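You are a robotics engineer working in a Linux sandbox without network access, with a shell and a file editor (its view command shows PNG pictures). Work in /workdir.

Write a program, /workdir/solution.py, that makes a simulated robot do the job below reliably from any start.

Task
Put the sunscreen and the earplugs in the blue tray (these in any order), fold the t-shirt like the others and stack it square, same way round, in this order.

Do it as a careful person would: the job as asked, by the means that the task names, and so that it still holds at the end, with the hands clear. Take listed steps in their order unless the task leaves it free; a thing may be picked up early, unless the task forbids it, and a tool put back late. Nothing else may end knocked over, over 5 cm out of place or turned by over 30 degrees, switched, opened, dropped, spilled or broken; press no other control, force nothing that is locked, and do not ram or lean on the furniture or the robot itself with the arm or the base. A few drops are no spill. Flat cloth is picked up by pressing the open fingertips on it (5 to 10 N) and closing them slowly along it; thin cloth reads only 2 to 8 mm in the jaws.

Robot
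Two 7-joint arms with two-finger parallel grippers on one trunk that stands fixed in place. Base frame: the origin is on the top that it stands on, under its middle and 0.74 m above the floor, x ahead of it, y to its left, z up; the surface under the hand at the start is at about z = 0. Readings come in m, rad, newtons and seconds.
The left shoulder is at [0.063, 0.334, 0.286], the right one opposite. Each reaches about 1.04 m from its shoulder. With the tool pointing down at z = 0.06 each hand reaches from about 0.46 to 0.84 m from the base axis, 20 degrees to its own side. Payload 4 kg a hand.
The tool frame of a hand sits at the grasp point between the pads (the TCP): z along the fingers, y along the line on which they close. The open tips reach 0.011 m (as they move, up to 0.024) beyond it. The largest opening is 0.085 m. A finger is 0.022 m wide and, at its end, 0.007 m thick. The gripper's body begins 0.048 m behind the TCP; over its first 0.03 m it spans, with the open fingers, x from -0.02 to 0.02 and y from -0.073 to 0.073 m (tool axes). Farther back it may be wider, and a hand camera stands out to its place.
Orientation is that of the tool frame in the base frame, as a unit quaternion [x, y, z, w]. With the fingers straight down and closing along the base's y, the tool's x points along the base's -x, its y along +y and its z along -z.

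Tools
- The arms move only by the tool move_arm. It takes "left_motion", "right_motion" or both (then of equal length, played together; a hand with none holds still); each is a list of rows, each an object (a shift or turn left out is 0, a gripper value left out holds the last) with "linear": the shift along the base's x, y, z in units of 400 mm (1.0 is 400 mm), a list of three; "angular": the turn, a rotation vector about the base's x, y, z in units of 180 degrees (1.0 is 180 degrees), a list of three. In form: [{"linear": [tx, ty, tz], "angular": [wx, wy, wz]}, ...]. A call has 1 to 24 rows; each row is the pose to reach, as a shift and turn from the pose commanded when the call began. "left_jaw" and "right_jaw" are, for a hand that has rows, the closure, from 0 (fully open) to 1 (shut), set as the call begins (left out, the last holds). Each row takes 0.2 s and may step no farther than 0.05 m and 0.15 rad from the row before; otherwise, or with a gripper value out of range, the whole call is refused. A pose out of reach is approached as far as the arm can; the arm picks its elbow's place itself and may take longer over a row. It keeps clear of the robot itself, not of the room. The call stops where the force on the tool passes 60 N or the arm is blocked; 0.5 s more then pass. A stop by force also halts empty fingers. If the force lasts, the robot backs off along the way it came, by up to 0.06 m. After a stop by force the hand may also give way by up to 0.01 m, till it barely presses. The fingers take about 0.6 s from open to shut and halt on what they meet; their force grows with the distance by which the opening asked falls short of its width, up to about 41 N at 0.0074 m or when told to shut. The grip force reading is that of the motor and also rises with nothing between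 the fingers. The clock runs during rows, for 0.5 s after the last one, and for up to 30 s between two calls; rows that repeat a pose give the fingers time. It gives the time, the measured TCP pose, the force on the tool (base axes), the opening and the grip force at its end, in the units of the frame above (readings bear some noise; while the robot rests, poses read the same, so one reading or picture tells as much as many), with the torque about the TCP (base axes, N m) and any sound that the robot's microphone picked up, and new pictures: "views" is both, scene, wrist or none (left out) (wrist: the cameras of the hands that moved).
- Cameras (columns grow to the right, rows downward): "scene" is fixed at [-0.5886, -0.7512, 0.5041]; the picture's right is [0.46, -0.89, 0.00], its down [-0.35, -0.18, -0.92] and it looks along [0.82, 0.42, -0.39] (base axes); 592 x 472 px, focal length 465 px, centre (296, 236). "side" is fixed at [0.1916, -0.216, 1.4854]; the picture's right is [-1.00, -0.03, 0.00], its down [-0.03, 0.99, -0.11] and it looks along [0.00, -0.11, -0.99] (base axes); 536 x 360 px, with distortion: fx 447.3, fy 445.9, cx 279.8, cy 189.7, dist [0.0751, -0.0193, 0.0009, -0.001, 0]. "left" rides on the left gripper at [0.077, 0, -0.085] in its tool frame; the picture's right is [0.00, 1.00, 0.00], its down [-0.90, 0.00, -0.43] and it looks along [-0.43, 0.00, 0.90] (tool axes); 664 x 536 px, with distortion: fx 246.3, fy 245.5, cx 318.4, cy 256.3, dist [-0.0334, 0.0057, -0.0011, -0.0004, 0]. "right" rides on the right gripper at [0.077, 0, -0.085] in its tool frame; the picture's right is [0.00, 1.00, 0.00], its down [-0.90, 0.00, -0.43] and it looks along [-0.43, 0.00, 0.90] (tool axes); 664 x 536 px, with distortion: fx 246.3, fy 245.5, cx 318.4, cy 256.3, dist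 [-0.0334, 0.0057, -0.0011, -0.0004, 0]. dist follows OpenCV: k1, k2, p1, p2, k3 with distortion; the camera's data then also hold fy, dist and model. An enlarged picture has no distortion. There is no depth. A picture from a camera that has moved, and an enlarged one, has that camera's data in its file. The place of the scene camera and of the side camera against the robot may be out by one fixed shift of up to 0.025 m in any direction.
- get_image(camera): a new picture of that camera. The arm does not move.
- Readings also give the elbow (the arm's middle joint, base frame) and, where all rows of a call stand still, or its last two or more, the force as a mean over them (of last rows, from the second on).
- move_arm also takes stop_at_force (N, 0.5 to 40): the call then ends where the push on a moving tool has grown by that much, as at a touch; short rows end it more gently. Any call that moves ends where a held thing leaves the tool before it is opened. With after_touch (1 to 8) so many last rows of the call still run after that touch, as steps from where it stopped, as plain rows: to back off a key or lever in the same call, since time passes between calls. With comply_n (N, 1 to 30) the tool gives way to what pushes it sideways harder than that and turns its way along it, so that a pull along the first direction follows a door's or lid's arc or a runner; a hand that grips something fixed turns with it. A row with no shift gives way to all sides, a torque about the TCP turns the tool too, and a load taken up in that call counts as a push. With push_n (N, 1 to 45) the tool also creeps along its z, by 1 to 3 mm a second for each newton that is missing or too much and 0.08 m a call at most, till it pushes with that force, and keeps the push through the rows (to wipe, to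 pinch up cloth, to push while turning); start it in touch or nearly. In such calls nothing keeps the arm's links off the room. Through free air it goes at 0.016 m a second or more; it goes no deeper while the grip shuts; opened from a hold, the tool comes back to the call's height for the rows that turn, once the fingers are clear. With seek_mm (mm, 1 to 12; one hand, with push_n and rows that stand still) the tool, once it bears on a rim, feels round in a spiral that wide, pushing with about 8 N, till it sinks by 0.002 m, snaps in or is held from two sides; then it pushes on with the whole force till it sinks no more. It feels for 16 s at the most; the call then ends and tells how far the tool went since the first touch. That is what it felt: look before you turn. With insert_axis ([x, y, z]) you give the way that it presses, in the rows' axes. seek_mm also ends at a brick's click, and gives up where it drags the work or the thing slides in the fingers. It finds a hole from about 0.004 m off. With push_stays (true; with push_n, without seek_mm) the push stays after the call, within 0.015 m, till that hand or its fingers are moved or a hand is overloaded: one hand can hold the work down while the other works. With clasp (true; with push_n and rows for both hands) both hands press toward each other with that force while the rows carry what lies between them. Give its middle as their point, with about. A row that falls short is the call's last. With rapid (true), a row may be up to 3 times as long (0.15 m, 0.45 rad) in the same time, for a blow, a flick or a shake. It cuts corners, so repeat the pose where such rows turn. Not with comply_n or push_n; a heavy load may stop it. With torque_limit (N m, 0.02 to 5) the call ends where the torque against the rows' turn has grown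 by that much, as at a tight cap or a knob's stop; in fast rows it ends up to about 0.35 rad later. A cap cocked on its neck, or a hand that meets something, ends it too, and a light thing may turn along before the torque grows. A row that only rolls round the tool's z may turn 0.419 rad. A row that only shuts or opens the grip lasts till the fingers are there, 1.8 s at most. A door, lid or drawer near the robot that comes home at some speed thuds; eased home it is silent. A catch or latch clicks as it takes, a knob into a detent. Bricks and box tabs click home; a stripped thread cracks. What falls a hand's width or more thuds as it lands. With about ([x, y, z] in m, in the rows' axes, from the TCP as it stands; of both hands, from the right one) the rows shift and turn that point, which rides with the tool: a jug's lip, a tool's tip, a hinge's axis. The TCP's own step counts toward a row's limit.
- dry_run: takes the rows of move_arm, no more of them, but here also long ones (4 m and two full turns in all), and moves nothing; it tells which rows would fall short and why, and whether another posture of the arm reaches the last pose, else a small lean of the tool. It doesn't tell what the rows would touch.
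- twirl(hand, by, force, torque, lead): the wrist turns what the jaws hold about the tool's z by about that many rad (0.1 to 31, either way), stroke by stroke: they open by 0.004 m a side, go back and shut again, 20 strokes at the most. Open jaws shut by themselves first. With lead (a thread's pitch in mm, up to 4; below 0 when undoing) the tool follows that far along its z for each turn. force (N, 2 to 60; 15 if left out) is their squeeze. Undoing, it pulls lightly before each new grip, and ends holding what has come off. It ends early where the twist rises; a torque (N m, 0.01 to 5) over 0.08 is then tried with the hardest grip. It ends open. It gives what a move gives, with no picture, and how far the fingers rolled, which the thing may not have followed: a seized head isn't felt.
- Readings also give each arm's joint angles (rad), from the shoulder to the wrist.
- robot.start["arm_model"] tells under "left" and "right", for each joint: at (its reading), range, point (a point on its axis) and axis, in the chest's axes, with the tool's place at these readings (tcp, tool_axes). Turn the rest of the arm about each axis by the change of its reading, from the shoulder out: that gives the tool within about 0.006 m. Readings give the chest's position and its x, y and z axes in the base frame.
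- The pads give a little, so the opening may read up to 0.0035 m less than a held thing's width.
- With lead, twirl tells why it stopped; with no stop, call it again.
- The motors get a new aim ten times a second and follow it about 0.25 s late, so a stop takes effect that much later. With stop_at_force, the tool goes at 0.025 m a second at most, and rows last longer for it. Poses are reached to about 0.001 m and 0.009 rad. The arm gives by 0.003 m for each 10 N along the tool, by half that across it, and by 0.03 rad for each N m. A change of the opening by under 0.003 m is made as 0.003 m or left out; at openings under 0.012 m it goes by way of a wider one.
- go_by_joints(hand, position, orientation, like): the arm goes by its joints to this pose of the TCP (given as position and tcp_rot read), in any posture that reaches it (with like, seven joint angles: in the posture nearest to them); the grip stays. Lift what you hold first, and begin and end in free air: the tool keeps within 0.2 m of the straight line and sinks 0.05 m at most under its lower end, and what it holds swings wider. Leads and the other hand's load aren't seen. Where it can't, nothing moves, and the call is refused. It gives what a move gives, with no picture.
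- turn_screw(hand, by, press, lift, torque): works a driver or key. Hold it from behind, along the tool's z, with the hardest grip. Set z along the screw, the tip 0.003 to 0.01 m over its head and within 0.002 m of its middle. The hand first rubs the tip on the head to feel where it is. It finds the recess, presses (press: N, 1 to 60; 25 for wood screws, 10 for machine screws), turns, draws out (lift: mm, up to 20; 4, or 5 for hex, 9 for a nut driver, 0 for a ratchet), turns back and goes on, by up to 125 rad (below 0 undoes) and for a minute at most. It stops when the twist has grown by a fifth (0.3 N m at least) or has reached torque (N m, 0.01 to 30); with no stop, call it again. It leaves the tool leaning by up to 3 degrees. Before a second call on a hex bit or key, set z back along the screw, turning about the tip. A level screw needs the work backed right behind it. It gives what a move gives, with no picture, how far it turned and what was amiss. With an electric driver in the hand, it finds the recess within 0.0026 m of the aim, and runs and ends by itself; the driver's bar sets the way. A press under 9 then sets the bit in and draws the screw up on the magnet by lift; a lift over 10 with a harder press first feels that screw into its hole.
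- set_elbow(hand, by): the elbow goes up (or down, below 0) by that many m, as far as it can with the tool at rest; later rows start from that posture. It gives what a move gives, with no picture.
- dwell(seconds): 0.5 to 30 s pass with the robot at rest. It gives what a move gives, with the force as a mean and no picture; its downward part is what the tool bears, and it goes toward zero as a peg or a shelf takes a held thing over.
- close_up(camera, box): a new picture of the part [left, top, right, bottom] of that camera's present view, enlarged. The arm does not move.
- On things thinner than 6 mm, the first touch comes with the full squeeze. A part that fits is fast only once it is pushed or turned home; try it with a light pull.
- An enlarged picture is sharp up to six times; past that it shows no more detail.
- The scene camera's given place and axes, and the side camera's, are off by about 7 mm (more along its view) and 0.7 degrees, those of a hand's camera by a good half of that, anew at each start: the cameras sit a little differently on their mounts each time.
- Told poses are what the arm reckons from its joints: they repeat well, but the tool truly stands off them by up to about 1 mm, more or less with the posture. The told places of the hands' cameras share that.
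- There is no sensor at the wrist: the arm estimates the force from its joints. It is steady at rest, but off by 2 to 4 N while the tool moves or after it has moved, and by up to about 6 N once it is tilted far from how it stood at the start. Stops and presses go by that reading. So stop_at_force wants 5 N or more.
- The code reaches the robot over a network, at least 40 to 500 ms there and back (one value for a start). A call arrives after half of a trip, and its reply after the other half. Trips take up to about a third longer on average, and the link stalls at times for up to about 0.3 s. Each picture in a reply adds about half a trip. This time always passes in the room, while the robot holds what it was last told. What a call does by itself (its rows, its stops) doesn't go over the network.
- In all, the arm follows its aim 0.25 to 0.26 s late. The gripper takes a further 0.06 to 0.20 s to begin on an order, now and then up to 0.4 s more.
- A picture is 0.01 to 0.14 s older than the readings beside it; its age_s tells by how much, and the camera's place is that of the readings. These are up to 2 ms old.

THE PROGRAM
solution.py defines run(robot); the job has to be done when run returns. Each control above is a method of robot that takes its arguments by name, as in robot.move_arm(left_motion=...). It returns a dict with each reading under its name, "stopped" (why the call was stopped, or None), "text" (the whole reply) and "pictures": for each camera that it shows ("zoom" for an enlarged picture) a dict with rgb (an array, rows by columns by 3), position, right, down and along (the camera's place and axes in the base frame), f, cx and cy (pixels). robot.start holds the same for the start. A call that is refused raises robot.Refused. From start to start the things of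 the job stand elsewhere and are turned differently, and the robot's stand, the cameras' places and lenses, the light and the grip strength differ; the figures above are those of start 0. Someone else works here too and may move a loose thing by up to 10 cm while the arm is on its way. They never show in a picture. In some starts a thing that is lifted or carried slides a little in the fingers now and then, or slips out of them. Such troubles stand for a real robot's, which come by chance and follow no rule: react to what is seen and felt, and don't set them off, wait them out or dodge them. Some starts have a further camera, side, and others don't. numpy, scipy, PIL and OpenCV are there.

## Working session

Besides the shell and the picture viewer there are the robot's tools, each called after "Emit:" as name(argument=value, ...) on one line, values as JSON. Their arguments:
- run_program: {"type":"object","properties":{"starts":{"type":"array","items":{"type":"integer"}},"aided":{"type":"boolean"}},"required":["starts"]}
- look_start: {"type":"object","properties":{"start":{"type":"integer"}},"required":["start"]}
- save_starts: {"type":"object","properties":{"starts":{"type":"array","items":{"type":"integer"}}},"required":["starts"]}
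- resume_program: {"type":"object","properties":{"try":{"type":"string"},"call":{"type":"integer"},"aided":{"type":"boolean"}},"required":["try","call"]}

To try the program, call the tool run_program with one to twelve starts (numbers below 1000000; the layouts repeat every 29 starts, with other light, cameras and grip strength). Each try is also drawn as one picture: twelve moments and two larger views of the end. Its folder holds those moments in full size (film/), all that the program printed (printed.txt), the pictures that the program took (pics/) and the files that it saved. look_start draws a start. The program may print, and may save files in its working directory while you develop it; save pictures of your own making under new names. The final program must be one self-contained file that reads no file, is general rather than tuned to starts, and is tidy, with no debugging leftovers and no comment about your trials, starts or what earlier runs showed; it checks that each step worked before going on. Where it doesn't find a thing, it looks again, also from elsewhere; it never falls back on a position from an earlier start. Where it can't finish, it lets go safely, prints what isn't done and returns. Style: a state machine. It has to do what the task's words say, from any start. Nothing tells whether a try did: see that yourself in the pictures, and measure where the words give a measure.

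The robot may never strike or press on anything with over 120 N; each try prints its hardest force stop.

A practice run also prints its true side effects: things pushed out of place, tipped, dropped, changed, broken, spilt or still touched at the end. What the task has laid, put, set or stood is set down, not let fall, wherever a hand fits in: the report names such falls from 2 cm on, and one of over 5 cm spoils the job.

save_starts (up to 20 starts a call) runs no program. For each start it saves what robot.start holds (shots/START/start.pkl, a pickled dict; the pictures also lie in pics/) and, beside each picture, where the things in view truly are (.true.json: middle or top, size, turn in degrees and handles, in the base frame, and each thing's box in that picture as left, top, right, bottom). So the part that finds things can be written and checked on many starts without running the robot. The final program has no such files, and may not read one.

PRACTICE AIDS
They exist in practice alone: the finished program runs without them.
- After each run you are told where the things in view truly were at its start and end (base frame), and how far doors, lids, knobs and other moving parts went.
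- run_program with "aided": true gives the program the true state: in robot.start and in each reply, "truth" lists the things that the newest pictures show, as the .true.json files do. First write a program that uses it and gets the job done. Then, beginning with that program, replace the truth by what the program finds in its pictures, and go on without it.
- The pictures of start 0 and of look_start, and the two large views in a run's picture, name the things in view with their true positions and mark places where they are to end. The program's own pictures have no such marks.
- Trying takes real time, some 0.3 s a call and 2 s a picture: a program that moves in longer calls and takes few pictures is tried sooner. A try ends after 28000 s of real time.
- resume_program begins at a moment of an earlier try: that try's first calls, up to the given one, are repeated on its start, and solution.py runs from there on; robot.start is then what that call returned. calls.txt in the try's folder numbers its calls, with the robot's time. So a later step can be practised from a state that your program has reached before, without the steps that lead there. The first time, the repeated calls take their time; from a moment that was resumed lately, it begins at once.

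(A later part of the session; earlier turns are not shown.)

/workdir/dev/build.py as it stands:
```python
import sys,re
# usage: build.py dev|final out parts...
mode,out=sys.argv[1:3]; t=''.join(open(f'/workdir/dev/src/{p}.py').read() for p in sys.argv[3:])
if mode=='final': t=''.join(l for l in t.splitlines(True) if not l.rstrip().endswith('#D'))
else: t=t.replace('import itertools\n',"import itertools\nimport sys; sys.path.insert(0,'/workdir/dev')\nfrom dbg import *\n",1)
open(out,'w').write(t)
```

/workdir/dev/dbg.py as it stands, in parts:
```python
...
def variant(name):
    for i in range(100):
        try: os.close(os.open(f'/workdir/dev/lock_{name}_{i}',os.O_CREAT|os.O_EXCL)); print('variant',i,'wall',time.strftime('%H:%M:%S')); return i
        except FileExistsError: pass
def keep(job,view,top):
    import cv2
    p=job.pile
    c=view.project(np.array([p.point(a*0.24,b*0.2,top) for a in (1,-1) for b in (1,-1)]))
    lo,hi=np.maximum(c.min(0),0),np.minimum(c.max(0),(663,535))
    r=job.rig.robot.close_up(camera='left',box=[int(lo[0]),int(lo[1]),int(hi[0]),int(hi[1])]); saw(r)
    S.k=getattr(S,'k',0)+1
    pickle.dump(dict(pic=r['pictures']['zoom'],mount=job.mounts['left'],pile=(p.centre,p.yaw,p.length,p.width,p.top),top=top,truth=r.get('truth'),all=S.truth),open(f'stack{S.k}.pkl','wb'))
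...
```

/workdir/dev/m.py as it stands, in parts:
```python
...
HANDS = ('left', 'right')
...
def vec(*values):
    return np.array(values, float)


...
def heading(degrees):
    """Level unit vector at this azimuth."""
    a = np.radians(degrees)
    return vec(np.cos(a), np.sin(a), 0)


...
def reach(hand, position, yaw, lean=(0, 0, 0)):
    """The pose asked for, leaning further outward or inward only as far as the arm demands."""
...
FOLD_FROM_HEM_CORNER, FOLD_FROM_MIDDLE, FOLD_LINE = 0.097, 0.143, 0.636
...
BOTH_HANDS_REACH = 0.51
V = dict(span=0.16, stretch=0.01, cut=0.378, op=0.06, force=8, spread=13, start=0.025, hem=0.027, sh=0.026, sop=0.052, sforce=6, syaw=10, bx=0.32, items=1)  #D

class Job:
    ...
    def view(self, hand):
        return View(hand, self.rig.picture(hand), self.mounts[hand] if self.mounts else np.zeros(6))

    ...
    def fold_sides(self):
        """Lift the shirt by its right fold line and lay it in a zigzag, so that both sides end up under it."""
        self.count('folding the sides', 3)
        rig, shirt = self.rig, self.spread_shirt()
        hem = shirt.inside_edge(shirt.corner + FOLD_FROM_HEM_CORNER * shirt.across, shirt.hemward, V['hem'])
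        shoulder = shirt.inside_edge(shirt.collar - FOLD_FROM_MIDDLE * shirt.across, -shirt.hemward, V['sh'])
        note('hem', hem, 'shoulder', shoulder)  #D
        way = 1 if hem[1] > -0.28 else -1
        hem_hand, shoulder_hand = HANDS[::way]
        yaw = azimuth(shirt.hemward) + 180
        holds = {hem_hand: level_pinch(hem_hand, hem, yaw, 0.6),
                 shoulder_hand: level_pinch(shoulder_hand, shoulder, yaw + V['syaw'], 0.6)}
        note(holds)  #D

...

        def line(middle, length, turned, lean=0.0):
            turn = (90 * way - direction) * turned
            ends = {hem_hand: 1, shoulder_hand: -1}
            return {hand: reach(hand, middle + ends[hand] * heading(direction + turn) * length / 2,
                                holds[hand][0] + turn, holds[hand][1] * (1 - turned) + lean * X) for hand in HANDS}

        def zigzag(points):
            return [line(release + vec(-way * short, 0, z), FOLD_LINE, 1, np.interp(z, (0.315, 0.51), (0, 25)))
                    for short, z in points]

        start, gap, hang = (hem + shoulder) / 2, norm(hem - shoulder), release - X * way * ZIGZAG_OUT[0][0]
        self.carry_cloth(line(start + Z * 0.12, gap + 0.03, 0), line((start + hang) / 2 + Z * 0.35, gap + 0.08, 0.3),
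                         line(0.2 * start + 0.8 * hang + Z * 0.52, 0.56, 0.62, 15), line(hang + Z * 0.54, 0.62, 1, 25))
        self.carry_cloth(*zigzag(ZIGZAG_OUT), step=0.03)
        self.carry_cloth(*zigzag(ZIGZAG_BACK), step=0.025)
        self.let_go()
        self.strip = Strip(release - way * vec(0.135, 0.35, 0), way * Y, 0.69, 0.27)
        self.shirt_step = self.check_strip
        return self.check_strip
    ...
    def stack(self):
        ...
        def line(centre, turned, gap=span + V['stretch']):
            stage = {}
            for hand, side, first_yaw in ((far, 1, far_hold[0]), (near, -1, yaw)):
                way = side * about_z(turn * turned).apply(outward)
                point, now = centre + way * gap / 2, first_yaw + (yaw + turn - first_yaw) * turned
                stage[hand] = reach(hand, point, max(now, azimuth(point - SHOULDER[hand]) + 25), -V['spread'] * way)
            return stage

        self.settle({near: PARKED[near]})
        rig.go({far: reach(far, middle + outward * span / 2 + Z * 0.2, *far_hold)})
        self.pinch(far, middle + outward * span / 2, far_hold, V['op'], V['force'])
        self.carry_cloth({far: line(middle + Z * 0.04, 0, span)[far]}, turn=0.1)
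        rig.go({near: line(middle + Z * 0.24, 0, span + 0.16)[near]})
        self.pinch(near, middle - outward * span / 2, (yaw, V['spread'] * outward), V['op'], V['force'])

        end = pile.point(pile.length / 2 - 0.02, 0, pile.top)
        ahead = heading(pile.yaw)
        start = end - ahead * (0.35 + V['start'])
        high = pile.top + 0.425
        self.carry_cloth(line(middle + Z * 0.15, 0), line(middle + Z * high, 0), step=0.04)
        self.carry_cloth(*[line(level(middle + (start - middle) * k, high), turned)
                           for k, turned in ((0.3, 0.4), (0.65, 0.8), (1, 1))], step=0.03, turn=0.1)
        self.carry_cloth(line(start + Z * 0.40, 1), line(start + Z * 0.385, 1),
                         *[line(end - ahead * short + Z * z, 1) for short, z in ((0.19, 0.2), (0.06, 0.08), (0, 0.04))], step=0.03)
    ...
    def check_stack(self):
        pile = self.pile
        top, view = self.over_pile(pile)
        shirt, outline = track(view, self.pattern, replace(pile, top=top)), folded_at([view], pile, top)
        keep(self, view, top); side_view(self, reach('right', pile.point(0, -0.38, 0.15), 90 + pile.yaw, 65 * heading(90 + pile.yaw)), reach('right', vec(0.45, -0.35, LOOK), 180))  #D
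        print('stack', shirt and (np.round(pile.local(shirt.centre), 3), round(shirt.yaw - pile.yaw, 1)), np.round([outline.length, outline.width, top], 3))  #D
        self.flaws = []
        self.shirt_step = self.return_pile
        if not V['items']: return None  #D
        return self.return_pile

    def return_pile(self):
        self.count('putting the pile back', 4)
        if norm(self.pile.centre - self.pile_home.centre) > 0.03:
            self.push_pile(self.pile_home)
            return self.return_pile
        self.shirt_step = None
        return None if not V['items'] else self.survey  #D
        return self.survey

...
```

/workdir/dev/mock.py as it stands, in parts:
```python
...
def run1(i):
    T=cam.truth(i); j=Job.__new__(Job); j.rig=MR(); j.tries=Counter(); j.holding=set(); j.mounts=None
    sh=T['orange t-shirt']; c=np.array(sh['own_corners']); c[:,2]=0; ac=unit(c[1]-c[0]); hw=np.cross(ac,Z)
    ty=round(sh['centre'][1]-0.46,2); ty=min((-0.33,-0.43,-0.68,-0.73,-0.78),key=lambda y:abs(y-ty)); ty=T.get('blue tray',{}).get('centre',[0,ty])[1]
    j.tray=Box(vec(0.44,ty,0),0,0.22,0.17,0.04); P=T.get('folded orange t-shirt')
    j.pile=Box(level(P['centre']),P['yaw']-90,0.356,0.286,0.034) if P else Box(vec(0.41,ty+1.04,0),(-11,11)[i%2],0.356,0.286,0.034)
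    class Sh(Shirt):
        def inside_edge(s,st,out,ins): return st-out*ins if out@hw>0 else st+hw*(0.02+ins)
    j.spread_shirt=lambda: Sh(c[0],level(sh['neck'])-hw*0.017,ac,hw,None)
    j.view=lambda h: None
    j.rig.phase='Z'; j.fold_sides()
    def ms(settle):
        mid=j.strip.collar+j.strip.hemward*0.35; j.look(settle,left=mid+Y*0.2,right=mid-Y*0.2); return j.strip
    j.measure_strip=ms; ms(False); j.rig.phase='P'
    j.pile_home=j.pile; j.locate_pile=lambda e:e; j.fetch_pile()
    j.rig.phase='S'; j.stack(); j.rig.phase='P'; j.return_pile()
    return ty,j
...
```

View /workdir/dev/o.png

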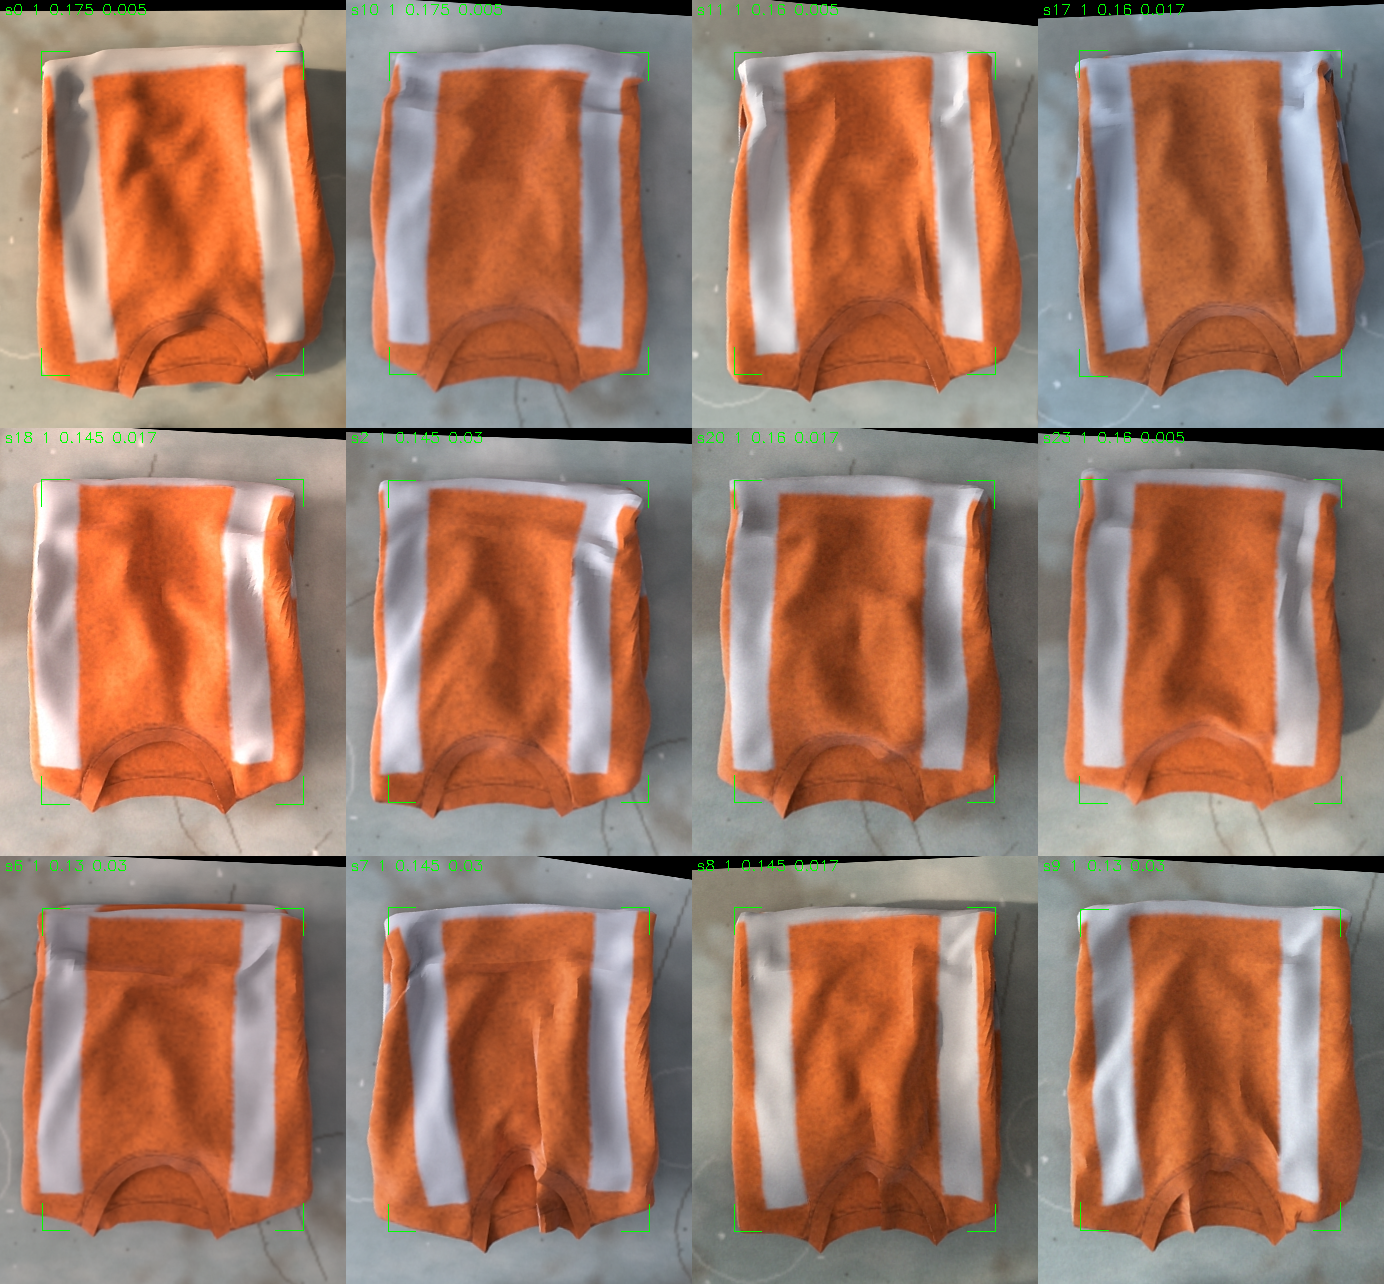

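View /workdir/dev/o2.png

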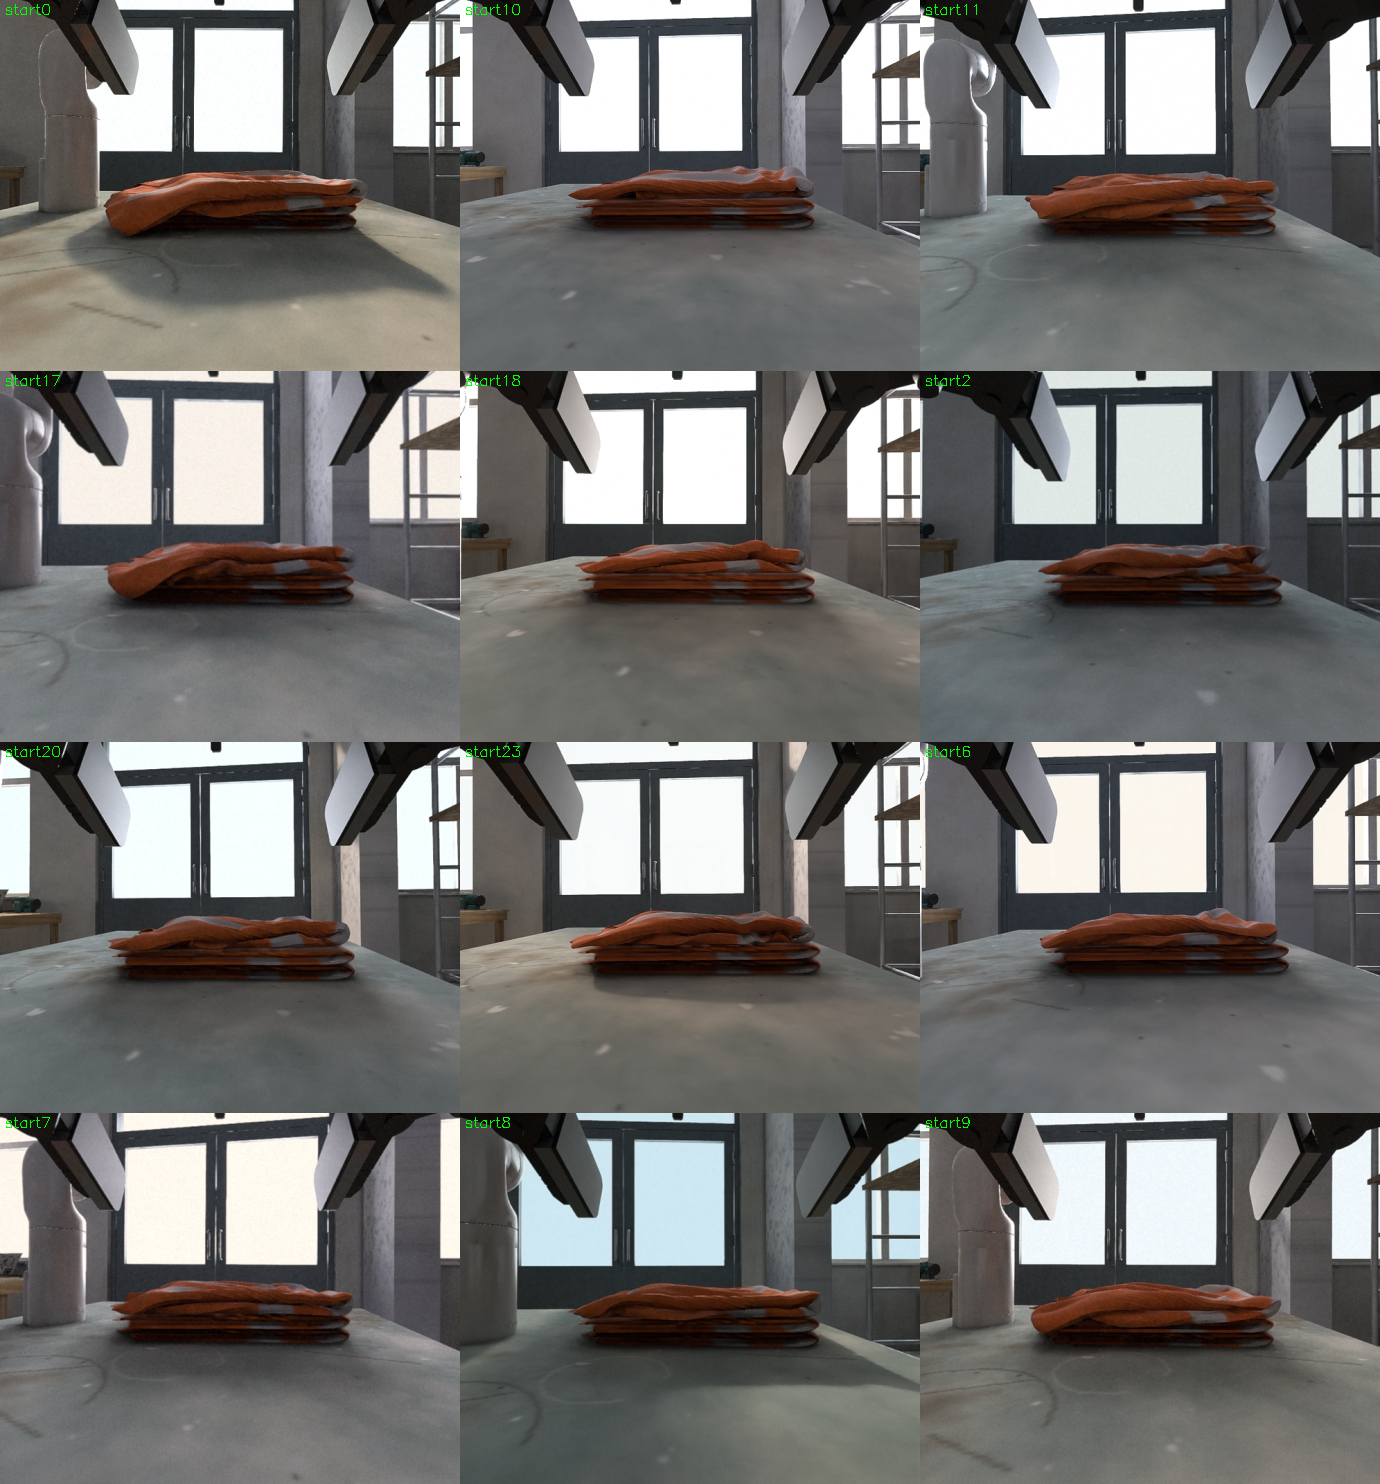

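```bash
cd /workdir/dev && python - <<'E'
p='src/d_job.py'; t=open(p).read()
t=t.replace("shirt.corner + FOLD_FROM_HEM_CORNER * shirt.across","shirt.corner + (FOLD_FROM_HEM_CORNER + V['nh'] / 2) * shirt.across")
t=t.replace("shirt.collar - FOLD_FROM_MIDDLE * shirt.across","shirt.collar - (FOLD_FROM_MIDDLE - V['ns'] / 2) * shirt.across")
old=t[t.index("        def line(middle, length, turned, lean=0.0):"):t.index("        start, gap, hang =")]
new='''        def line(middle, length, turned, lean=0.0):
            turn = (90 * way - direction) * turned
            ends = {hem_hand: 1, shoulder_hand: -1}
            return {hand: reach(hand, middle + ends[hand] * heading(direction + turn) * length / 2,
                                holds[hand][0] + turn, holds[hand][1] * (1 - turned) + lean * X) for hand in HANDS}

        def zigzag(points):
            narrow = {hem_hand: V['nh'], shoulder_hand: V['ns']}
            return [{hand: line(release + vec(-way * short, 0, z) + vec(way, 0, -1) * narrow[hand] * min((z - 0.033) / 0.28, 1),
                                FOLD_LINE, 1, np.interp(z, (0.315, 0.51), (0, 25)))[hand] for hand in HANDS}
                    for short, z in points]

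'''
t=t.replace(old,new)
t=t.replace("point, now = centre + way * gap / 2, first_yaw","point, now = centre + way * gap / 2 - Z * side * turned * -V['low'] / 2, first_yaw")
t=t.replace("(yaw, V['spread'] * outward), V['op'], V['force'])","(yaw, V['spread'] * outward), V['nop'], V['force'])")
t=t.replace("pile.length / 2 - 0.02, 0, pile.top","pile.length / 2 - 0.015, 0, pile.top")
t=t.replace("V = dict(span=0.16, stretch=0.01,","V = dict(ns=0.02, nh=0.005, low=0.0, nop=0.06, span=0.155, stretch=0.012,").replace("spread=13","spread=12")
t=t.replace("        if not V['items']: return None  #D\n        return self.return_pile","        return self.return_pile")
t=t.replace("""        self.shirt_step = None
        return None if""","""        self.shirt_step = None
        if self.tries['putting the pile back'] > 1: keep(self, None, 0.06)  #D
        return None if""")
open(p,'w').write(t)
E
cat > var.py <<'E'
from dbg import variant
def choose(job,V):
    B=job.tray.centre[1]<-0.55
    k=variant(('B' if B else 'A')+'17')
    u=dict(items=0)
    u.update(zip(('ns','nh'),((0.02,0.005),(0.032,0.008))[k%2]))
    u.update(zip(('low','nop'),((0,0.06),(0.007,0.06),(0,0.048))[k//2%3]))
    u['tag']=f"{u['ns']} {u['low']} {u['nop']}"
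    V.update(u); print(u); return k
E
python - <<'E'
p='/workdir/dev/dbg.py'; t=open(p).read()
t=t.replace("    p=job.pile\n","    p=job.pile\n    if view is None: view=job.view('left')\n"); open(p,'w').write(t)
E
python build.py dev m.py a_base b_see c_plan d_job; sed -i 's/j.view=lambda h: None/j.view=lambda h: None; m.keep=lambda *a: None/' mock.py; python mock.py "dict(ns=0.032,low=0.007)" 0 1 2 7 8 16 25;  rm -f lock_*; python build.py dev ../solution.py a_base b_see c_plan d_job; grep -n "V\['low'\]" ../solution.py
```

```text
0 -0.73 182/0 208/20 180/10 | S:lq6=2@32 S:rq4=5@27
1 -0.33 185/0 195/0 180/0 | S:arms=19@35 S:reach r=-1@34
2 -0.43 183/8 193/0 180/0 | S:arms=19@35 S:reach r=-1@37
7 -0.68 185/0 195/20 180/2 | S:lq6=3@32 S:rq4=7@27 S:reach r=-1@35
8 -0.68 185/0 195/20 180/4 | S:rq4=6@27 S:arms=28@33 S:reach r=-1@35
16 -0.73 183/0 209/20 180/14 | S:lq6=1@32 S:rq4=4@27
25 -0.78 185/0 223/20 180/28 | S:lq6=-1@32 S:rq4=3@27 S:arms=25@27 S:wrap r=-1@27
1097:                point, now = centre + way * gap / 2 - Z * side * turned * -V['low'] / 2, first_yaw + (yaw + turn - first_yaw) * turned
```

Emit:
run_program(starts=[23,0,10,7,18,8,19,16,20,17,6,26], aided=true)

```text
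start 23: the program ran to its end; ended at 222 s after 98 calls; force stops 0; side effects: none; picture: runs/017_start23/film.png
truly, at the start (base frame, m): sunscreen middle [0.008, 0.213, 0.056], turned 94.0 degrees; blue tray top [0.44, -0.33, 0.004], turned 90.0 degrees; earplugs middle [0.233, -0.234, 0.023], turned 128.0 degrees; orange t-shirt middle [0.434, 0.14, 0.011], its own corners (two of the hem, then the upper outer ends) [[0.662, -0.144, 0.002], [0.64, 0.333, 0.001], [0.32, 0.507, 0.009], [0.351, -0.182, 0.001]], the middle of its top edge [0.238, 0.174, 0.002], 65% lying open; blue tray middle [0.44, -0.33, 0.02], turned 90.0 degrees
truly, at the end (base frame, m): sunscreen middle [0.008, 0.213, 0.056], turned 94.0 degrees; blue tray top [0.44, -0.33, 0.004], turned 90.0 degrees; earplugs middle [0.233, -0.234, 0.023], turned 128.0 degrees; orange t-shirt middle [0.421, 0.717, 0.052], its own corners (two of the hem, then the upper outer ends) [[0.329, 0.653, 0.045], [0.304, 0.753, 0.045], [0.323, 0.676, 0.04], [0.324, 0.701, 0.056]], the middle of its top edge [0.231, 0.673, 0.041], 30% lying open; folded orange t-shirt middle [0.412, 0.709, 0.029], turned 101.0 degrees; blue tray middle [0.44, -0.33, 0.02], turned 90.0 degrees; folded orange t-shirt middle [0.415, 0.708, 0.01], turned 99.0 degrees
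variant 2 wall 05:55:34
{'items': 0, 'ns': 0.02, 'nh': 0.005, 'low': 0.007, 'nop': 0.06, 'tag': '0.02 0.007 0.06'}
pinch right 6.0 4.8
pinch left 5.0 5.1
held [3.2, 4.5]
strip [0.689 0.269]
pushed [ 0.006 -0.006  0.   ] 2.0
pinch right 8.5 8.0
pinch left 8.4 7.7
held [7.7, 7.7]
stack (array([-0.006,  0.006]), np.float64(-1.0)) [0.352 0.284 0.062]
pushed [-0.016  0.001  0.   ] -1.5
Not done: the sunscreen is not in the tray; the earplugs is not in the tray.

start 0: the program ran to its end; ended at 211 s after 86 calls; force stops 0; side effects: none; picture: runs/017_start0/film.png
truly, at the start (base frame, m): sunscreen middle [0.085, -0.174, 0.056], turned 50.0 degrees; blue tray top [0.44, -0.73, 0.004], turned 90.0 degrees; earplugs middle [0.081, -0.612, 0.023], turned 139.0 degrees; orange t-shirt middle [0.414, -0.278, 0.011], its own corners (two of the hem, then the upper outer ends) [[0.64, -0.563, 0.002], [0.62, -0.086, 0.001], [0.301, 0.089, 0.009], [0.329, -0.6, 0.001]], the middle of its top edge [0.217, -0.243, 0.002], 65% lying open; blue tray middle [0.44, -0.73, 0.02], turned 90.0 degrees; folded orange t-shirt middle [0.365, 0.308, 0.029], turned 92.0 degrees
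truly, at the end (base frame, m): sunscreen middle [0.085, -0.174, 0.056], turned 50.0 degrees; blue tray top [0.44, -0.73, 0.004], turned 90.0 degrees; earplugs middle [0.081, -0.612, 0.023], turned 139.0 degrees; orange t-shirt middle [0.382, 0.305, 0.052], its own corners (two of the hem, then the upper outer ends) [[0.255, 0.218, 0.047], [0.277, 0.346, 0.047], [0.275, 0.305, 0.042], [0.284, 0.321, 0.062]], the middle of its top edge [0.195, 0.293, 0.041], 30% lying open; folded orange t-shirt middle [0.366, 0.308, 0.029], turned 92.0 degrees; folded orange t-shirt middle [0.37, 0.314, 0.01], turned 90.0 degrees
variant 4 wall 05:55:45
{'items': 0, 'ns': 0.02, 'nh': 0.005, 'low': 0, 'nop': 0.048, 'tag': '0.02 0 0.048'}
pinch left 7.3 2.9
pinch right 5.0 4.3
held [2.9, 4.7]
strip [0.694 0.268]
pinch left 9.1 6.8
pinch right 8.0 4.7
held [7.6, 4.7]
stack (array([-0.006, -0.004]), np.float64(-0.5)) [0.357 0.29  0.064]
Not done: the sunscreen is not in the tray; the earplugs is not in the tray.

start 10: the program ran to its end; ended at 252 s after 98 calls; force stops 0; side effects: none; picture: runs/017_start10/film.png
truly, at the start (base frame, m): sunscreen middle [0.027, 0.188, 0.056], turned 127.0 degrees; blue tray top [0.44, -0.33, 0.004], turned 90.0 degrees; earplugs middle [0.173, -0.218, 0.023], turned 42.0 degrees; orange t-shirt middle [0.396, 0.137, 0.011], its own corners (two of the hem, then the upper outer ends) [[0.625, -0.146, 0.002], [0.601, 0.331, 0.001], [0.281, 0.504, 0.009], [0.314, -0.185, 0.001]], the middle of its top edge [0.199, 0.171, 0.002], 65% lying open; blue tray middle [0.44, -0.33, 0.02], turned 90.0 degrees
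truly, at the end (base frame, m): sunscreen middle [0.027, 0.188, 0.056], turned 127.0 degrees; blue tray top [0.44, -0.33, 0.004], turned 90.0 degrees; earplugs middle [0.173, -0.218, 0.023], turned 42.0 degrees; orange t-shirt middle [0.478, 0.713, 0.052], its own corners (two of the hem, then the upper outer ends) [[0.356, 0.616, 0.043], [0.347, 0.776, 0.043], [0.378, 0.707, 0.044], [0.373, 0.696, 0.059]], the middle of its top edge [0.292, 0.682, 0.041], 30% lying open; folded orange t-shirt middle [0.465, 0.702, 0.029], turned 96.0 degrees; folded orange t-shirt middle [0.467, 0.7, 0.01], turned 94.0 degrees; blue tray middle [0.44, -0.33, 0.02], turned 90.0 degrees
variant 4 wall 05:55:46
{'items': 0, 'ns': 0.02, 'nh': 0.005, 'low': 0, 'nop': 0.048, 'tag': '0.02 0 0.048'}
pinch right 6.7 4.3
pinch left 5.7 4.1
held [4.1, 4.3]
strip [0.689 0.276]
pushed [ 0.012 -0.005  0.   ] 2.5
pinch right 8.0 6.9
pinch left 9.7 6.9
held [6.4, 4.8]
stack (array([-0.012,  0.006]), np.float64(0.5)) [0.353 0.299 0.058]
pushed [-0.026  0.003  0.   ] 1.5
Not done: the sunscreen is not in the tray; the earplugs is not in the tray.

start 7: the program ran to its end; ended at 177 s after 86 calls; force stops 0; side effects: none; picture: runs/017_start7/film.png
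truly, at the start (base frame, m): sunscreen middle [0.125, -0.085, 0.056], turned 172.0 degrees; blue tray top [0.44, -0.68, 0.004], turned 90.0 degrees; earplugs middle [0.07, -0.534, 0.023], turned 156.0 degrees; orange t-shirt middle [0.417, -0.202, 0.011], its own corners (two of the hem, then the upper outer ends) [[0.656, -0.477, 0.002], [0.614, -0.001, 0.002], [0.288, 0.16, 0.009], [0.347, -0.528, 0.001]], the middle of its top edge [0.218, -0.176, 0.002], 66% lying open; folded orange t-shirt middle [0.377, 0.365, 0.029], turned 100.0 degrees
truly, at the end (base frame, m): sunscreen middle [0.125, -0.085, 0.056], turned 172.0 degrees; blue tray top [0.44, -0.68, 0.004], turned 90.0 degrees; earplugs middle [0.07, -0.534, 0.023], turned 156.0 degrees; orange t-shirt middle [0.404, 0.378, 0.052], its own corners (two of the hem, then the upper outer ends) [[0.287, 0.266, 0.043], [0.256, 0.423, 0.043], [0.309, 0.374, 0.05], [0.309, 0.381, 0.062]], the middle of its top edge [0.223, 0.343, 0.041], 30% lying open; folded orange t-shirt middle [0.379, 0.366, 0.029], turned 100.0 degrees; folded orange t-shirt middle [0.382, 0.372, 0.01], turned 97.0 degrees
variant 1 wall 05:55:08
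{'items': 0, 'ns': 0.032, 'nh': 0.008, 'low': 0, 'nop': 0.06, 'tag': '0.032 0 0.06'}
pinch left 6.0 3.6
pinch right 5.0 3.2
held [3.2, 3.2]
strip [0.697 0.271]
pinch left 8.0 7.2
pinch right 8.5 7.6
held [7.2, 7.6]
stack (array([0.008, 0.014]), np.float64(2.0)) [0.362 0.287 0.06 ]
Not done: the sunscreen is not in the tray; the earplugs is not in the tray.

start 18: the program ran to its end; ended at 229 s after 98 calls; force stops 0; side effects: none; picture: runs/017_start18/film.png
truly, at the start (base frame, m): sunscreen middle [0.153, 0.155, 0.056], turned 80.0 degrees; blue tray top [0.44, -0.33, 0.004], turned 90.0 degrees; earplugs middle [0.081, 0.061, 0.023], turned -14.0 degrees; orange t-shirt middle [0.404, 0.13, 0.011], its own corners (two of the hem, then the upper outer ends) [[0.638, -0.149, 0.002], [0.606, 0.328, 0.001], [0.282, 0.495, 0.009], [0.328, -0.194, 0.001]], the middle of its top edge [0.207, 0.16, 0.002], 65% lying open; blue tray middle [0.44, -0.33, 0.02], turned 90.0 degrees
truly, at the end (base frame, m): sunscreen middle [0.153, 0.155, 0.056], turned 80.0 degrees; blue tray top [0.44, -0.33, 0.004], turned 90.0 degrees; earplugs middle [0.081, 0.061, 0.023], turned -14.0 degrees; orange t-shirt middle [0.42, 0.717, 0.053], its own corners (two of the hem, then the upper outer ends) [[0.294, 0.668, 0.047], [0.291, 0.801, 0.043], [0.341, 0.73, 0.057], [0.313, 0.684, 0.057]], the middle of its top edge [0.232, 0.726, 0.041], 29% lying open; folded orange t-shirt middle [0.391, 0.711, 0.029], turned 85.0 degrees; blue tray middle [0.44, -0.33, 0.02], turned 90.0 degrees; folded orange t-shirt middle [0.395, 0.71, 0.01], turned 84.0 degrees
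variant 0 wall 05:55:12
{'items': 0, 'ns': 0.02, 'nh': 0.005, 'low': 0, 'nop': 0.06, 'tag': '0.02 0 0.06'}
pinch right 7.2 4.8
pinch left 5.0 5.2
held [4.8, 4.8]
strip [0.696 0.275]
pushed [ 0.006 -0.002  0.   ] 3.5
pinch right 10.8 7.6
pinch left 8.0 8.0
held [8.0, 6.8]
stack (array([0.006, 0.01 ]), np.float64(2.5)) [0.35  0.282 0.066]
pushed [-0.01  0.01  0.  ] 6.5
Not done: the sunscreen is not in the tray; the earplugs is not in the tray.

start 8: the program ran to its end; ended at 204 s after 91 calls; force stops 0; side effects: none; picture: runs/017_start8/film.png
truly, at the start (base frame, m): sunscreen middle [0.04, -0.235, 0.056], turned -150.0 degrees; blue tray top [0.39, -0.68, 0.004], turned 90.0 degrees; earplugs middle [0.057, -0.75, 0.023], turned -5.0 degrees; orange t-shirt middle [0.367, -0.202, 0.011], its own corners (two of the hem, then the upper outer ends) [[0.606, -0.476, 0.002], [0.564, 0.0, 0.002], [0.237, 0.16, 0.009], [0.297, -0.528, 0.001]], the middle of its top edge [0.168, -0.176, 0.002], 66% lying open; blue tray middle [0.39, -0.68, 0.02], turned 90.0 degrees
truly, at the end (base frame, m): sunscreen middle [0.04, -0.235, 0.056], turned -150.0 degrees; blue tray top [0.39, -0.68, 0.004], turned 90.0 degrees; earplugs middle [0.057, -0.75, 0.023], turned -5.0 degrees; orange t-shirt middle [0.417, 0.39, 0.052], its own corners (two of the hem, then the upper outer ends) [[0.282, 0.289, 0.041], [0.296, 0.423, 0.044], [0.325, 0.398, 0.047], [0.316, 0.39, 0.057]], the middle of its top edge [0.235, 0.404, 0.041], 29% lying open; folded orange t-shirt middle [0.394, 0.384, 0.029], turned 87.0 degrees; folded orange t-shirt middle [0.399, 0.39, 0.01], turned 84.0 degrees
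variant 2 wall 05:55:12
{'items': 0, 'ns': 0.02, 'nh': 0.005, 'low': 0.007, 'nop': 0.06, 'tag': '0.02 0.007 0.06'}
pinch left 6.0 4.3
pinch right 6.1 0.0
pinch right 7.3 4.1
held [4.3, 3.6]
strip [0.682 0.279]
pinch left 8.8 7.7
pinch right 9.9 7.2
held [7.7, 7.2]
stack (array([0.003, 0.02 ]), np.float64(2.5)) [0.359 0.292 0.06 ]
Not done: the sunscreen is not in the tray; the earplugs is not in the tray.

start 19: the program ran to its end; ended at 335 s after 129 calls; force stops 0; side effects: none; picture: runs/017_start19/film.png
truly, at the start (base frame, m): sunscreen middle [0.114, 0.041, 0.056], turned 114.0 degrees; blue tray top [0.44, -0.43, 0.004], turned 90.0 degrees; earplugs middle [-0.006, -0.23, 0.023], turned -112.0 degrees; orange t-shirt middle [0.413, 0.034, 0.011], its own corners (two of the hem, then the upper outer ends) [[0.65, -0.242, 0.002], [0.612, 0.234, 0.001], [0.286, 0.397, 0.009], [0.34, -0.291, 0.001]], the middle of its top edge [0.215, 0.062, 0.002], 65% lying open; blue tray middle [0.44, -0.43, 0.02], turned 90.0 degrees
truly, at the end (base frame, m): sunscreen middle [0.114, 0.041, 0.056], turned 114.0 degrees; blue tray top [0.44, -0.43, 0.004], turned 90.0 degrees; earplugs middle [-0.006, -0.23, 0.023], turned -112.0 degrees; orange t-shirt middle [0.457, 0.616, 0.051], its own corners (two of the hem, then the upper outer ends) [[0.315, 0.5, 0.043], [0.326, 0.686, 0.042], [0.387, 0.612, 0.052], [0.338, 0.601, 0.046]], the middle of its top edge [0.271, 0.646, 0.041], 30% lying open; folded orange t-shirt middle [0.441, 0.601, 0.029], turned 87.0 degrees; folded orange t-shirt middle [0.444, 0.602, 0.01], turned 86.0 degrees; blue tray middle [0.44, -0.43, 0.02], turned 90.0 degrees
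variant 5 wall 05:56:01
{'items': 0, 'ns': 0.032, 'nh': 0.008, 'low': 0, 'nop': 0.048, 'tag': '0.032 0 0.048'}
pinch right 6.1 4.2
pinch left 5.0 4.6
held [3.4, 3.4]
strip [0.695 0.267]
pushed [0.008 0.    0.   ] 3.5
pinch right 8.0 8.4
pinch left 8.9 8.0
held [8.0, 6.8]
stack (array([0.003, 0.036]), np.float64(-2.0)) [0.351 0.29  0.064]
pushed [-0.008  0.039  0.   ] -1.0
pushed [-0.006  0.04   0.   ] 0.0
pushed [-0.008  0.038  0.   ] -0.5
pushed [-0.008  0.038  0.   ] -0.5
Trouble: putting the pile back did not work in 4 tries.
Not done: the sunscreen is not in the tray; the earplugs is not in the tray.

start 16: the program ran to its end; ended at 187 s after 91 calls; force stops 0; side effects: none; picture: runs/017_start16/film.png
truly, at the start (base frame, m): sunscreen middle [0.126, -0.22, 0.056], turned -130.0 degrees; blue tray top [0.44, -0.73, 0.004], turned 90.0 degrees; earplugs middle [0.128, -0.658, 0.023], turned 103.0 degrees; orange t-shirt middle [0.412, -0.274, 0.011], its own corners (two of the hem, then the upper outer ends) [[0.642, -0.556, 0.002], [0.615, -0.079, 0.002], [0.293, 0.092, 0.009], [0.332, -0.597, 0.001]], the middle of its top edge [0.214, -0.242, 0.002], 65% lying open; padlock middle [0.08, -0.47, 0.008], turned -93.0 degrees; folded orange t-shirt middle [0.357, 0.296, 0.029], turned 93.0 degrees
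truly, at the end (base frame, m): sunscreen middle [0.126, -0.22, 0.056], turned -130.0 degrees; blue tray top [0.44, -0.73, 0.004], turned 90.0 degrees; earplugs middle [0.128, -0.658, 0.023], turned 103.0 degrees; orange t-shirt middle [0.377, 0.297, 0.053], its own corners (two of the hem, then the upper outer ends) [[0.287, 0.245, 0.056], [0.231, 0.346, 0.044], [0.286, 0.298, 0.044], [0.274, 0.28, 0.049]], the middle of its top edge [0.193, 0.29, 0.041], 29% lying open; folded orange t-shirt middle [0.358, 0.296, 0.029], turned 93.0 degrees; folded orange t-shirt middle [0.363, 0.302, 0.01], turned 90.0 degrees
variant 0 wall 05:54:57
{'items': 0, 'ns': 0.02, 'nh': 0.005, 'low': 0, 'nop': 0.06, 'tag': '0.02 0 0.06'}
pinch left 6.4 4.9
pinch right 5.0 0.0
pinch right 6.5 3.5
held [4.9, 4.1]
strip [0.685 0.279]
pinch left 8.8 7.2
pinch right 9.2 7.5
held [7.2, 7.5]
stack (array([-0.003,  0.014]), np.float64(2.5)) [0.364 0.264 0.064]
Not done: the sunscreen is not in the tray; the earplugs is not in the tray.

start 20: the program ran to its end; ended at 279 s after 115 calls; force stops 0; side effects: none; picture: runs/017_start20/film.png
truly, at the start (base frame, m): sunscreen middle [0.04, 0.106, 0.056], turned 115.0 degrees; blue tray top [0.44, -0.33, 0.004], turned 90.0 degrees; earplugs middle [0.01, -0.218, 0.023], turned -114.0 degrees; orange t-shirt middle [0.415, 0.121, 0.011], its own corners (two of the hem, then the upper outer ends) [[0.664, -0.144, 0.002], [0.604, 0.329, 0.001], [0.272, 0.478, 0.009], [0.357, -0.207, 0.001]], the middle of its top edge [0.216, 0.139, 0.002], 66% lying open; blue tray middle [0.44, -0.33, 0.02], turned 90.0 degrees
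truly, at the end (base frame, m): sunscreen middle [0.04, 0.106, 0.056], turned 115.0 degrees; blue tray top [0.44, -0.33, 0.004], turned 90.0 degrees; earplugs middle [0.01, -0.218, 0.023], turned -114.0 degrees; orange t-shirt middle [0.395, 0.749, 0.052], its own corners (two of the hem, then the upper outer ends) [[0.289, 0.674, 0.045], [0.276, 0.793, 0.043], [0.309, 0.728, 0.041], [0.28, 0.753, 0.05]], the middle of its top edge [0.208, 0.764, 0.041], 29% lying open; folded orange t-shirt middle [0.374, 0.73, 0.029], turned 90.0 degrees; blue tray middle [0.44, -0.33, 0.02], turned 90.0 degrees; folded orange t-shirt middle [0.379, 0.731, 0.01], turned 88.0 degrees
variant 3 wall 05:55:42
{'items': 0, 'ns': 0.032, 'nh': 0.008, 'low': 0.007, 'nop': 0.06, 'tag': '0.032 0.007 0.06'}
pinch right 6.2 5.3
pinch left 5.0 3.0
held [3.0, 4.9]
strip [0.695 0.266]
pushed [0.006 0.    0.   ] 3.5
pinch right 8.0 6.5
pinch left 8.2 8.0
held [8.4, 6.5]
stack (array([-0.001,  0.032]), np.float64(-1.0)) [0.346 0.278 0.066]
pushed [-0.008  0.034  0.   ] 0.5
pushed [-0.008  0.034  0.   ] 0.0
pushed [-0.008  0.034  0.   ] 0.5
pushed [-0.008  0.034  0.   ] 0.5
Trouble: putting the pile back did not work in 4 tries.
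Not done: the sunscreen is not in the tray; the earplugs is not in the tray.

start 17: the program ran to its end; ended at 177 s after 86 calls; force stops 0; side effects: none; picture: runs/017_start17/film.png
truly, at the start (base frame, m): sunscreen middle [0.064, -0.125, 0.056], turned -117.0 degrees; blue tray top [0.44, -0.73, 0.004], turned 90.0 degrees; earplugs middle [0.107, -0.612, 0.023], turned -123.0 degrees; orange t-shirt middle [0.407, -0.26, 0.011], its own corners (two of the hem, then the upper outer ends) [[0.634, -0.545, 0.002], [0.614, -0.068, 0.001], [0.294, 0.107, 0.009], [0.323, -0.582, 0.001]], the middle of its top edge [0.211, -0.226, 0.002], 65% lying open; padlock middle [0.08, -0.47, 0.008], turned -93.0 degrees; folded orange t-shirt middle [0.449, 0.322, 0.029], turned 87.0 degrees
truly, at the end (base frame, m): sunscreen middle [0.064, -0.125, 0.056], turned -117.0 degrees; blue tray top [0.44, -0.73, 0.004], turned 90.0 degrees; earplugs middle [0.107, -0.612, 0.023], turned -123.0 degrees; orange t-shirt middle [0.474, 0.325, 0.052], its own corners (two of the hem, then the upper outer ends) [[0.333, 0.222, 0.042], [0.364, 0.355, 0.052], [0.399, 0.341, 0.055], [0.376, 0.342, 0.064]], the middle of its top edge [0.291, 0.333, 0.041], 29% lying open; folded orange t-shirt middle [0.45, 0.322, 0.029], turned 87.0 degrees; folded orange t-shirt middle [0.455, 0.327, 0.01], turned 85.0 degrees
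variant 3 wall 05:55:44
{'items': 0, 'ns': 0.032, 'nh': 0.008, 'low': 0.007, 'nop': 0.06, 'tag': '0.032 0.007 0.06'}
pinch left 6.0 6.4
pinch right 5.0 4.4
held [3.7, 4.8]
strip [0.688 0.276]
pinch left 8.0 7.1
pinch right 8.0 8.0
held [7.1, 7.6]
stack (array([0.003, 0.016]), np.float64(2.0)) [0.363 0.271 0.06 ]
Not done: the sunscreen is not in the tray; the earplugs is not in the tray.

start 6: the program ran to its end; ended at 245 s after 98 calls; force stops 0; side effects: none; picture: runs/017_start6/film.png
truly, at the start (base frame, m): sunscreen middle [0.088, 0.222, 0.056], turned -18.0 degrees; blue tray top [0.44, -0.43, 0.004], turned 90.0 degrees; earplugs middle [0.112, -0.066, 0.023], turned 114.0 degrees; orange t-shirt middle [0.441, 0.028, 0.011], its own corners (two of the hem, then the upper outer ends) [[0.672, -0.252, 0.002], [0.643, 0.225, 0.001], [0.321, 0.394, 0.009], [0.362, -0.295, 0.001]], the middle of its top edge [0.243, 0.06, 0.002], 65% lying open; blue tray middle [0.44, -0.43, 0.02], turned 90.0 degrees
truly, at the end (base frame, m): sunscreen middle [0.088, 0.222, 0.056], turned -18.0 degrees; blue tray top [0.44, -0.43, 0.004], turned 90.0 degrees; earplugs middle [0.112, -0.066, 0.023], turned 114.0 degrees; orange t-shirt middle [0.398, 0.622, 0.051], its own corners (two of the hem, then the upper outer ends) [[0.267, 0.517, 0.043], [0.259, 0.678, 0.043], [0.308, 0.612, 0.044], [0.286, 0.603, 0.05]], the middle of its top edge [0.211, 0.65, 0.041], 30% lying open; folded orange t-shirt middle [0.386, 0.614, 0.029], turned 92.0 degrees; folded orange t-shirt middle [0.391, 0.616, 0.01], turned 90.0 degrees; blue tray middle [0.44, -0.43, 0.02], turned 90.0 degrees
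variant 1 wall 05:55:14
{'items': 0, 'ns': 0.032, 'nh': 0.008, 'low': 0, 'nop': 0.06, 'tag': '0.032 0 0.06'}
pinch right 7.2 3.9
pinch left 5.1 3.9
held [3.9, 3.9]
strip [0.693 0.265]
pushed [-0.002 -0.004  0.   ] 1.0
pinch right 10.3 6.9
pinch left 8.0 7.2
held [6.9, 6.0]
stack (array([0.001, 0.032]), np.float64(-4.5)) [0.346 0.299 0.062]
pushed [0.004 0.024 0.   ] -7.0
Not done: the sunscreen is not in the tray; the earplugs is not in the tray.

start 26: the program ran to its end; ended at 207 s after 86 calls; force stops 0; side effects: none; picture: runs/017_start26/film.png
truly, at the start (base frame, m): sunscreen middle [0.118, -0.224, 0.056], turned -114.0 degrees; blue tray top [0.44, -0.68, 0.004], turned 90.0 degrees; earplugs middle [0.074, -0.638, 0.023], turned -88.0 degrees; orange t-shirt middle [0.417, -0.229, 0.011], its own corners (two of the hem, then the upper outer ends) [[0.654, -0.505, 0.002], [0.616, -0.029, 0.001], [0.29, 0.134, 0.009], [0.344, -0.554, 0.001]], the middle of its top edge [0.219, -0.201, 0.002], 66% lying open; blue tray middle [0.44, -0.68, 0.02], turned 90.0 degrees; padlock middle [0.08, -0.42, 0.008], turned -93.0 degrees
truly, at the end (base frame, m): sunscreen middle [0.118, -0.224, 0.056], turned -114.0 degrees; blue tray top [0.44, -0.68, 0.004], turned 90.0 degrees; earplugs middle [0.074, -0.638, 0.023], turned -88.0 degrees; orange t-shirt middle [0.38, 0.381, 0.052], its own corners (two of the hem, then the upper outer ends) [[0.227, 0.3, 0.044], [0.269, 0.458, 0.044], [0.298, 0.421, 0.045], [0.269, 0.396, 0.048]], the middle of its top edge [0.208, 0.447, 0.041], 30% lying open; folded orange t-shirt middle [0.361, 0.383, 0.029], turned 76.0 degrees; folded orange t-shirt middle [0.367, 0.387, 0.01],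 turned 74.0 degrees
variant 5 wall 05:55:45
{'items': 0, 'ns': 0.032, 'nh': 0.008, 'low': 0, 'nop': 0.048, 'tag': '0.032 0 0.048'}
pinch left 6.1 5.1
pinch right 5.0 3.2
held [4.7, 3.6]
strip [0.691 0.267]
pinch left 8.7 7.2
pinch right 8.0 5.1
held [8.0, 5.1]
stack (array([-0.003,  0.024]), np.float64(-2.0)) [0.357 0.294 0.062]
Not done: the sunscreen is not in the tray; the earplugs is not in the tray.
```

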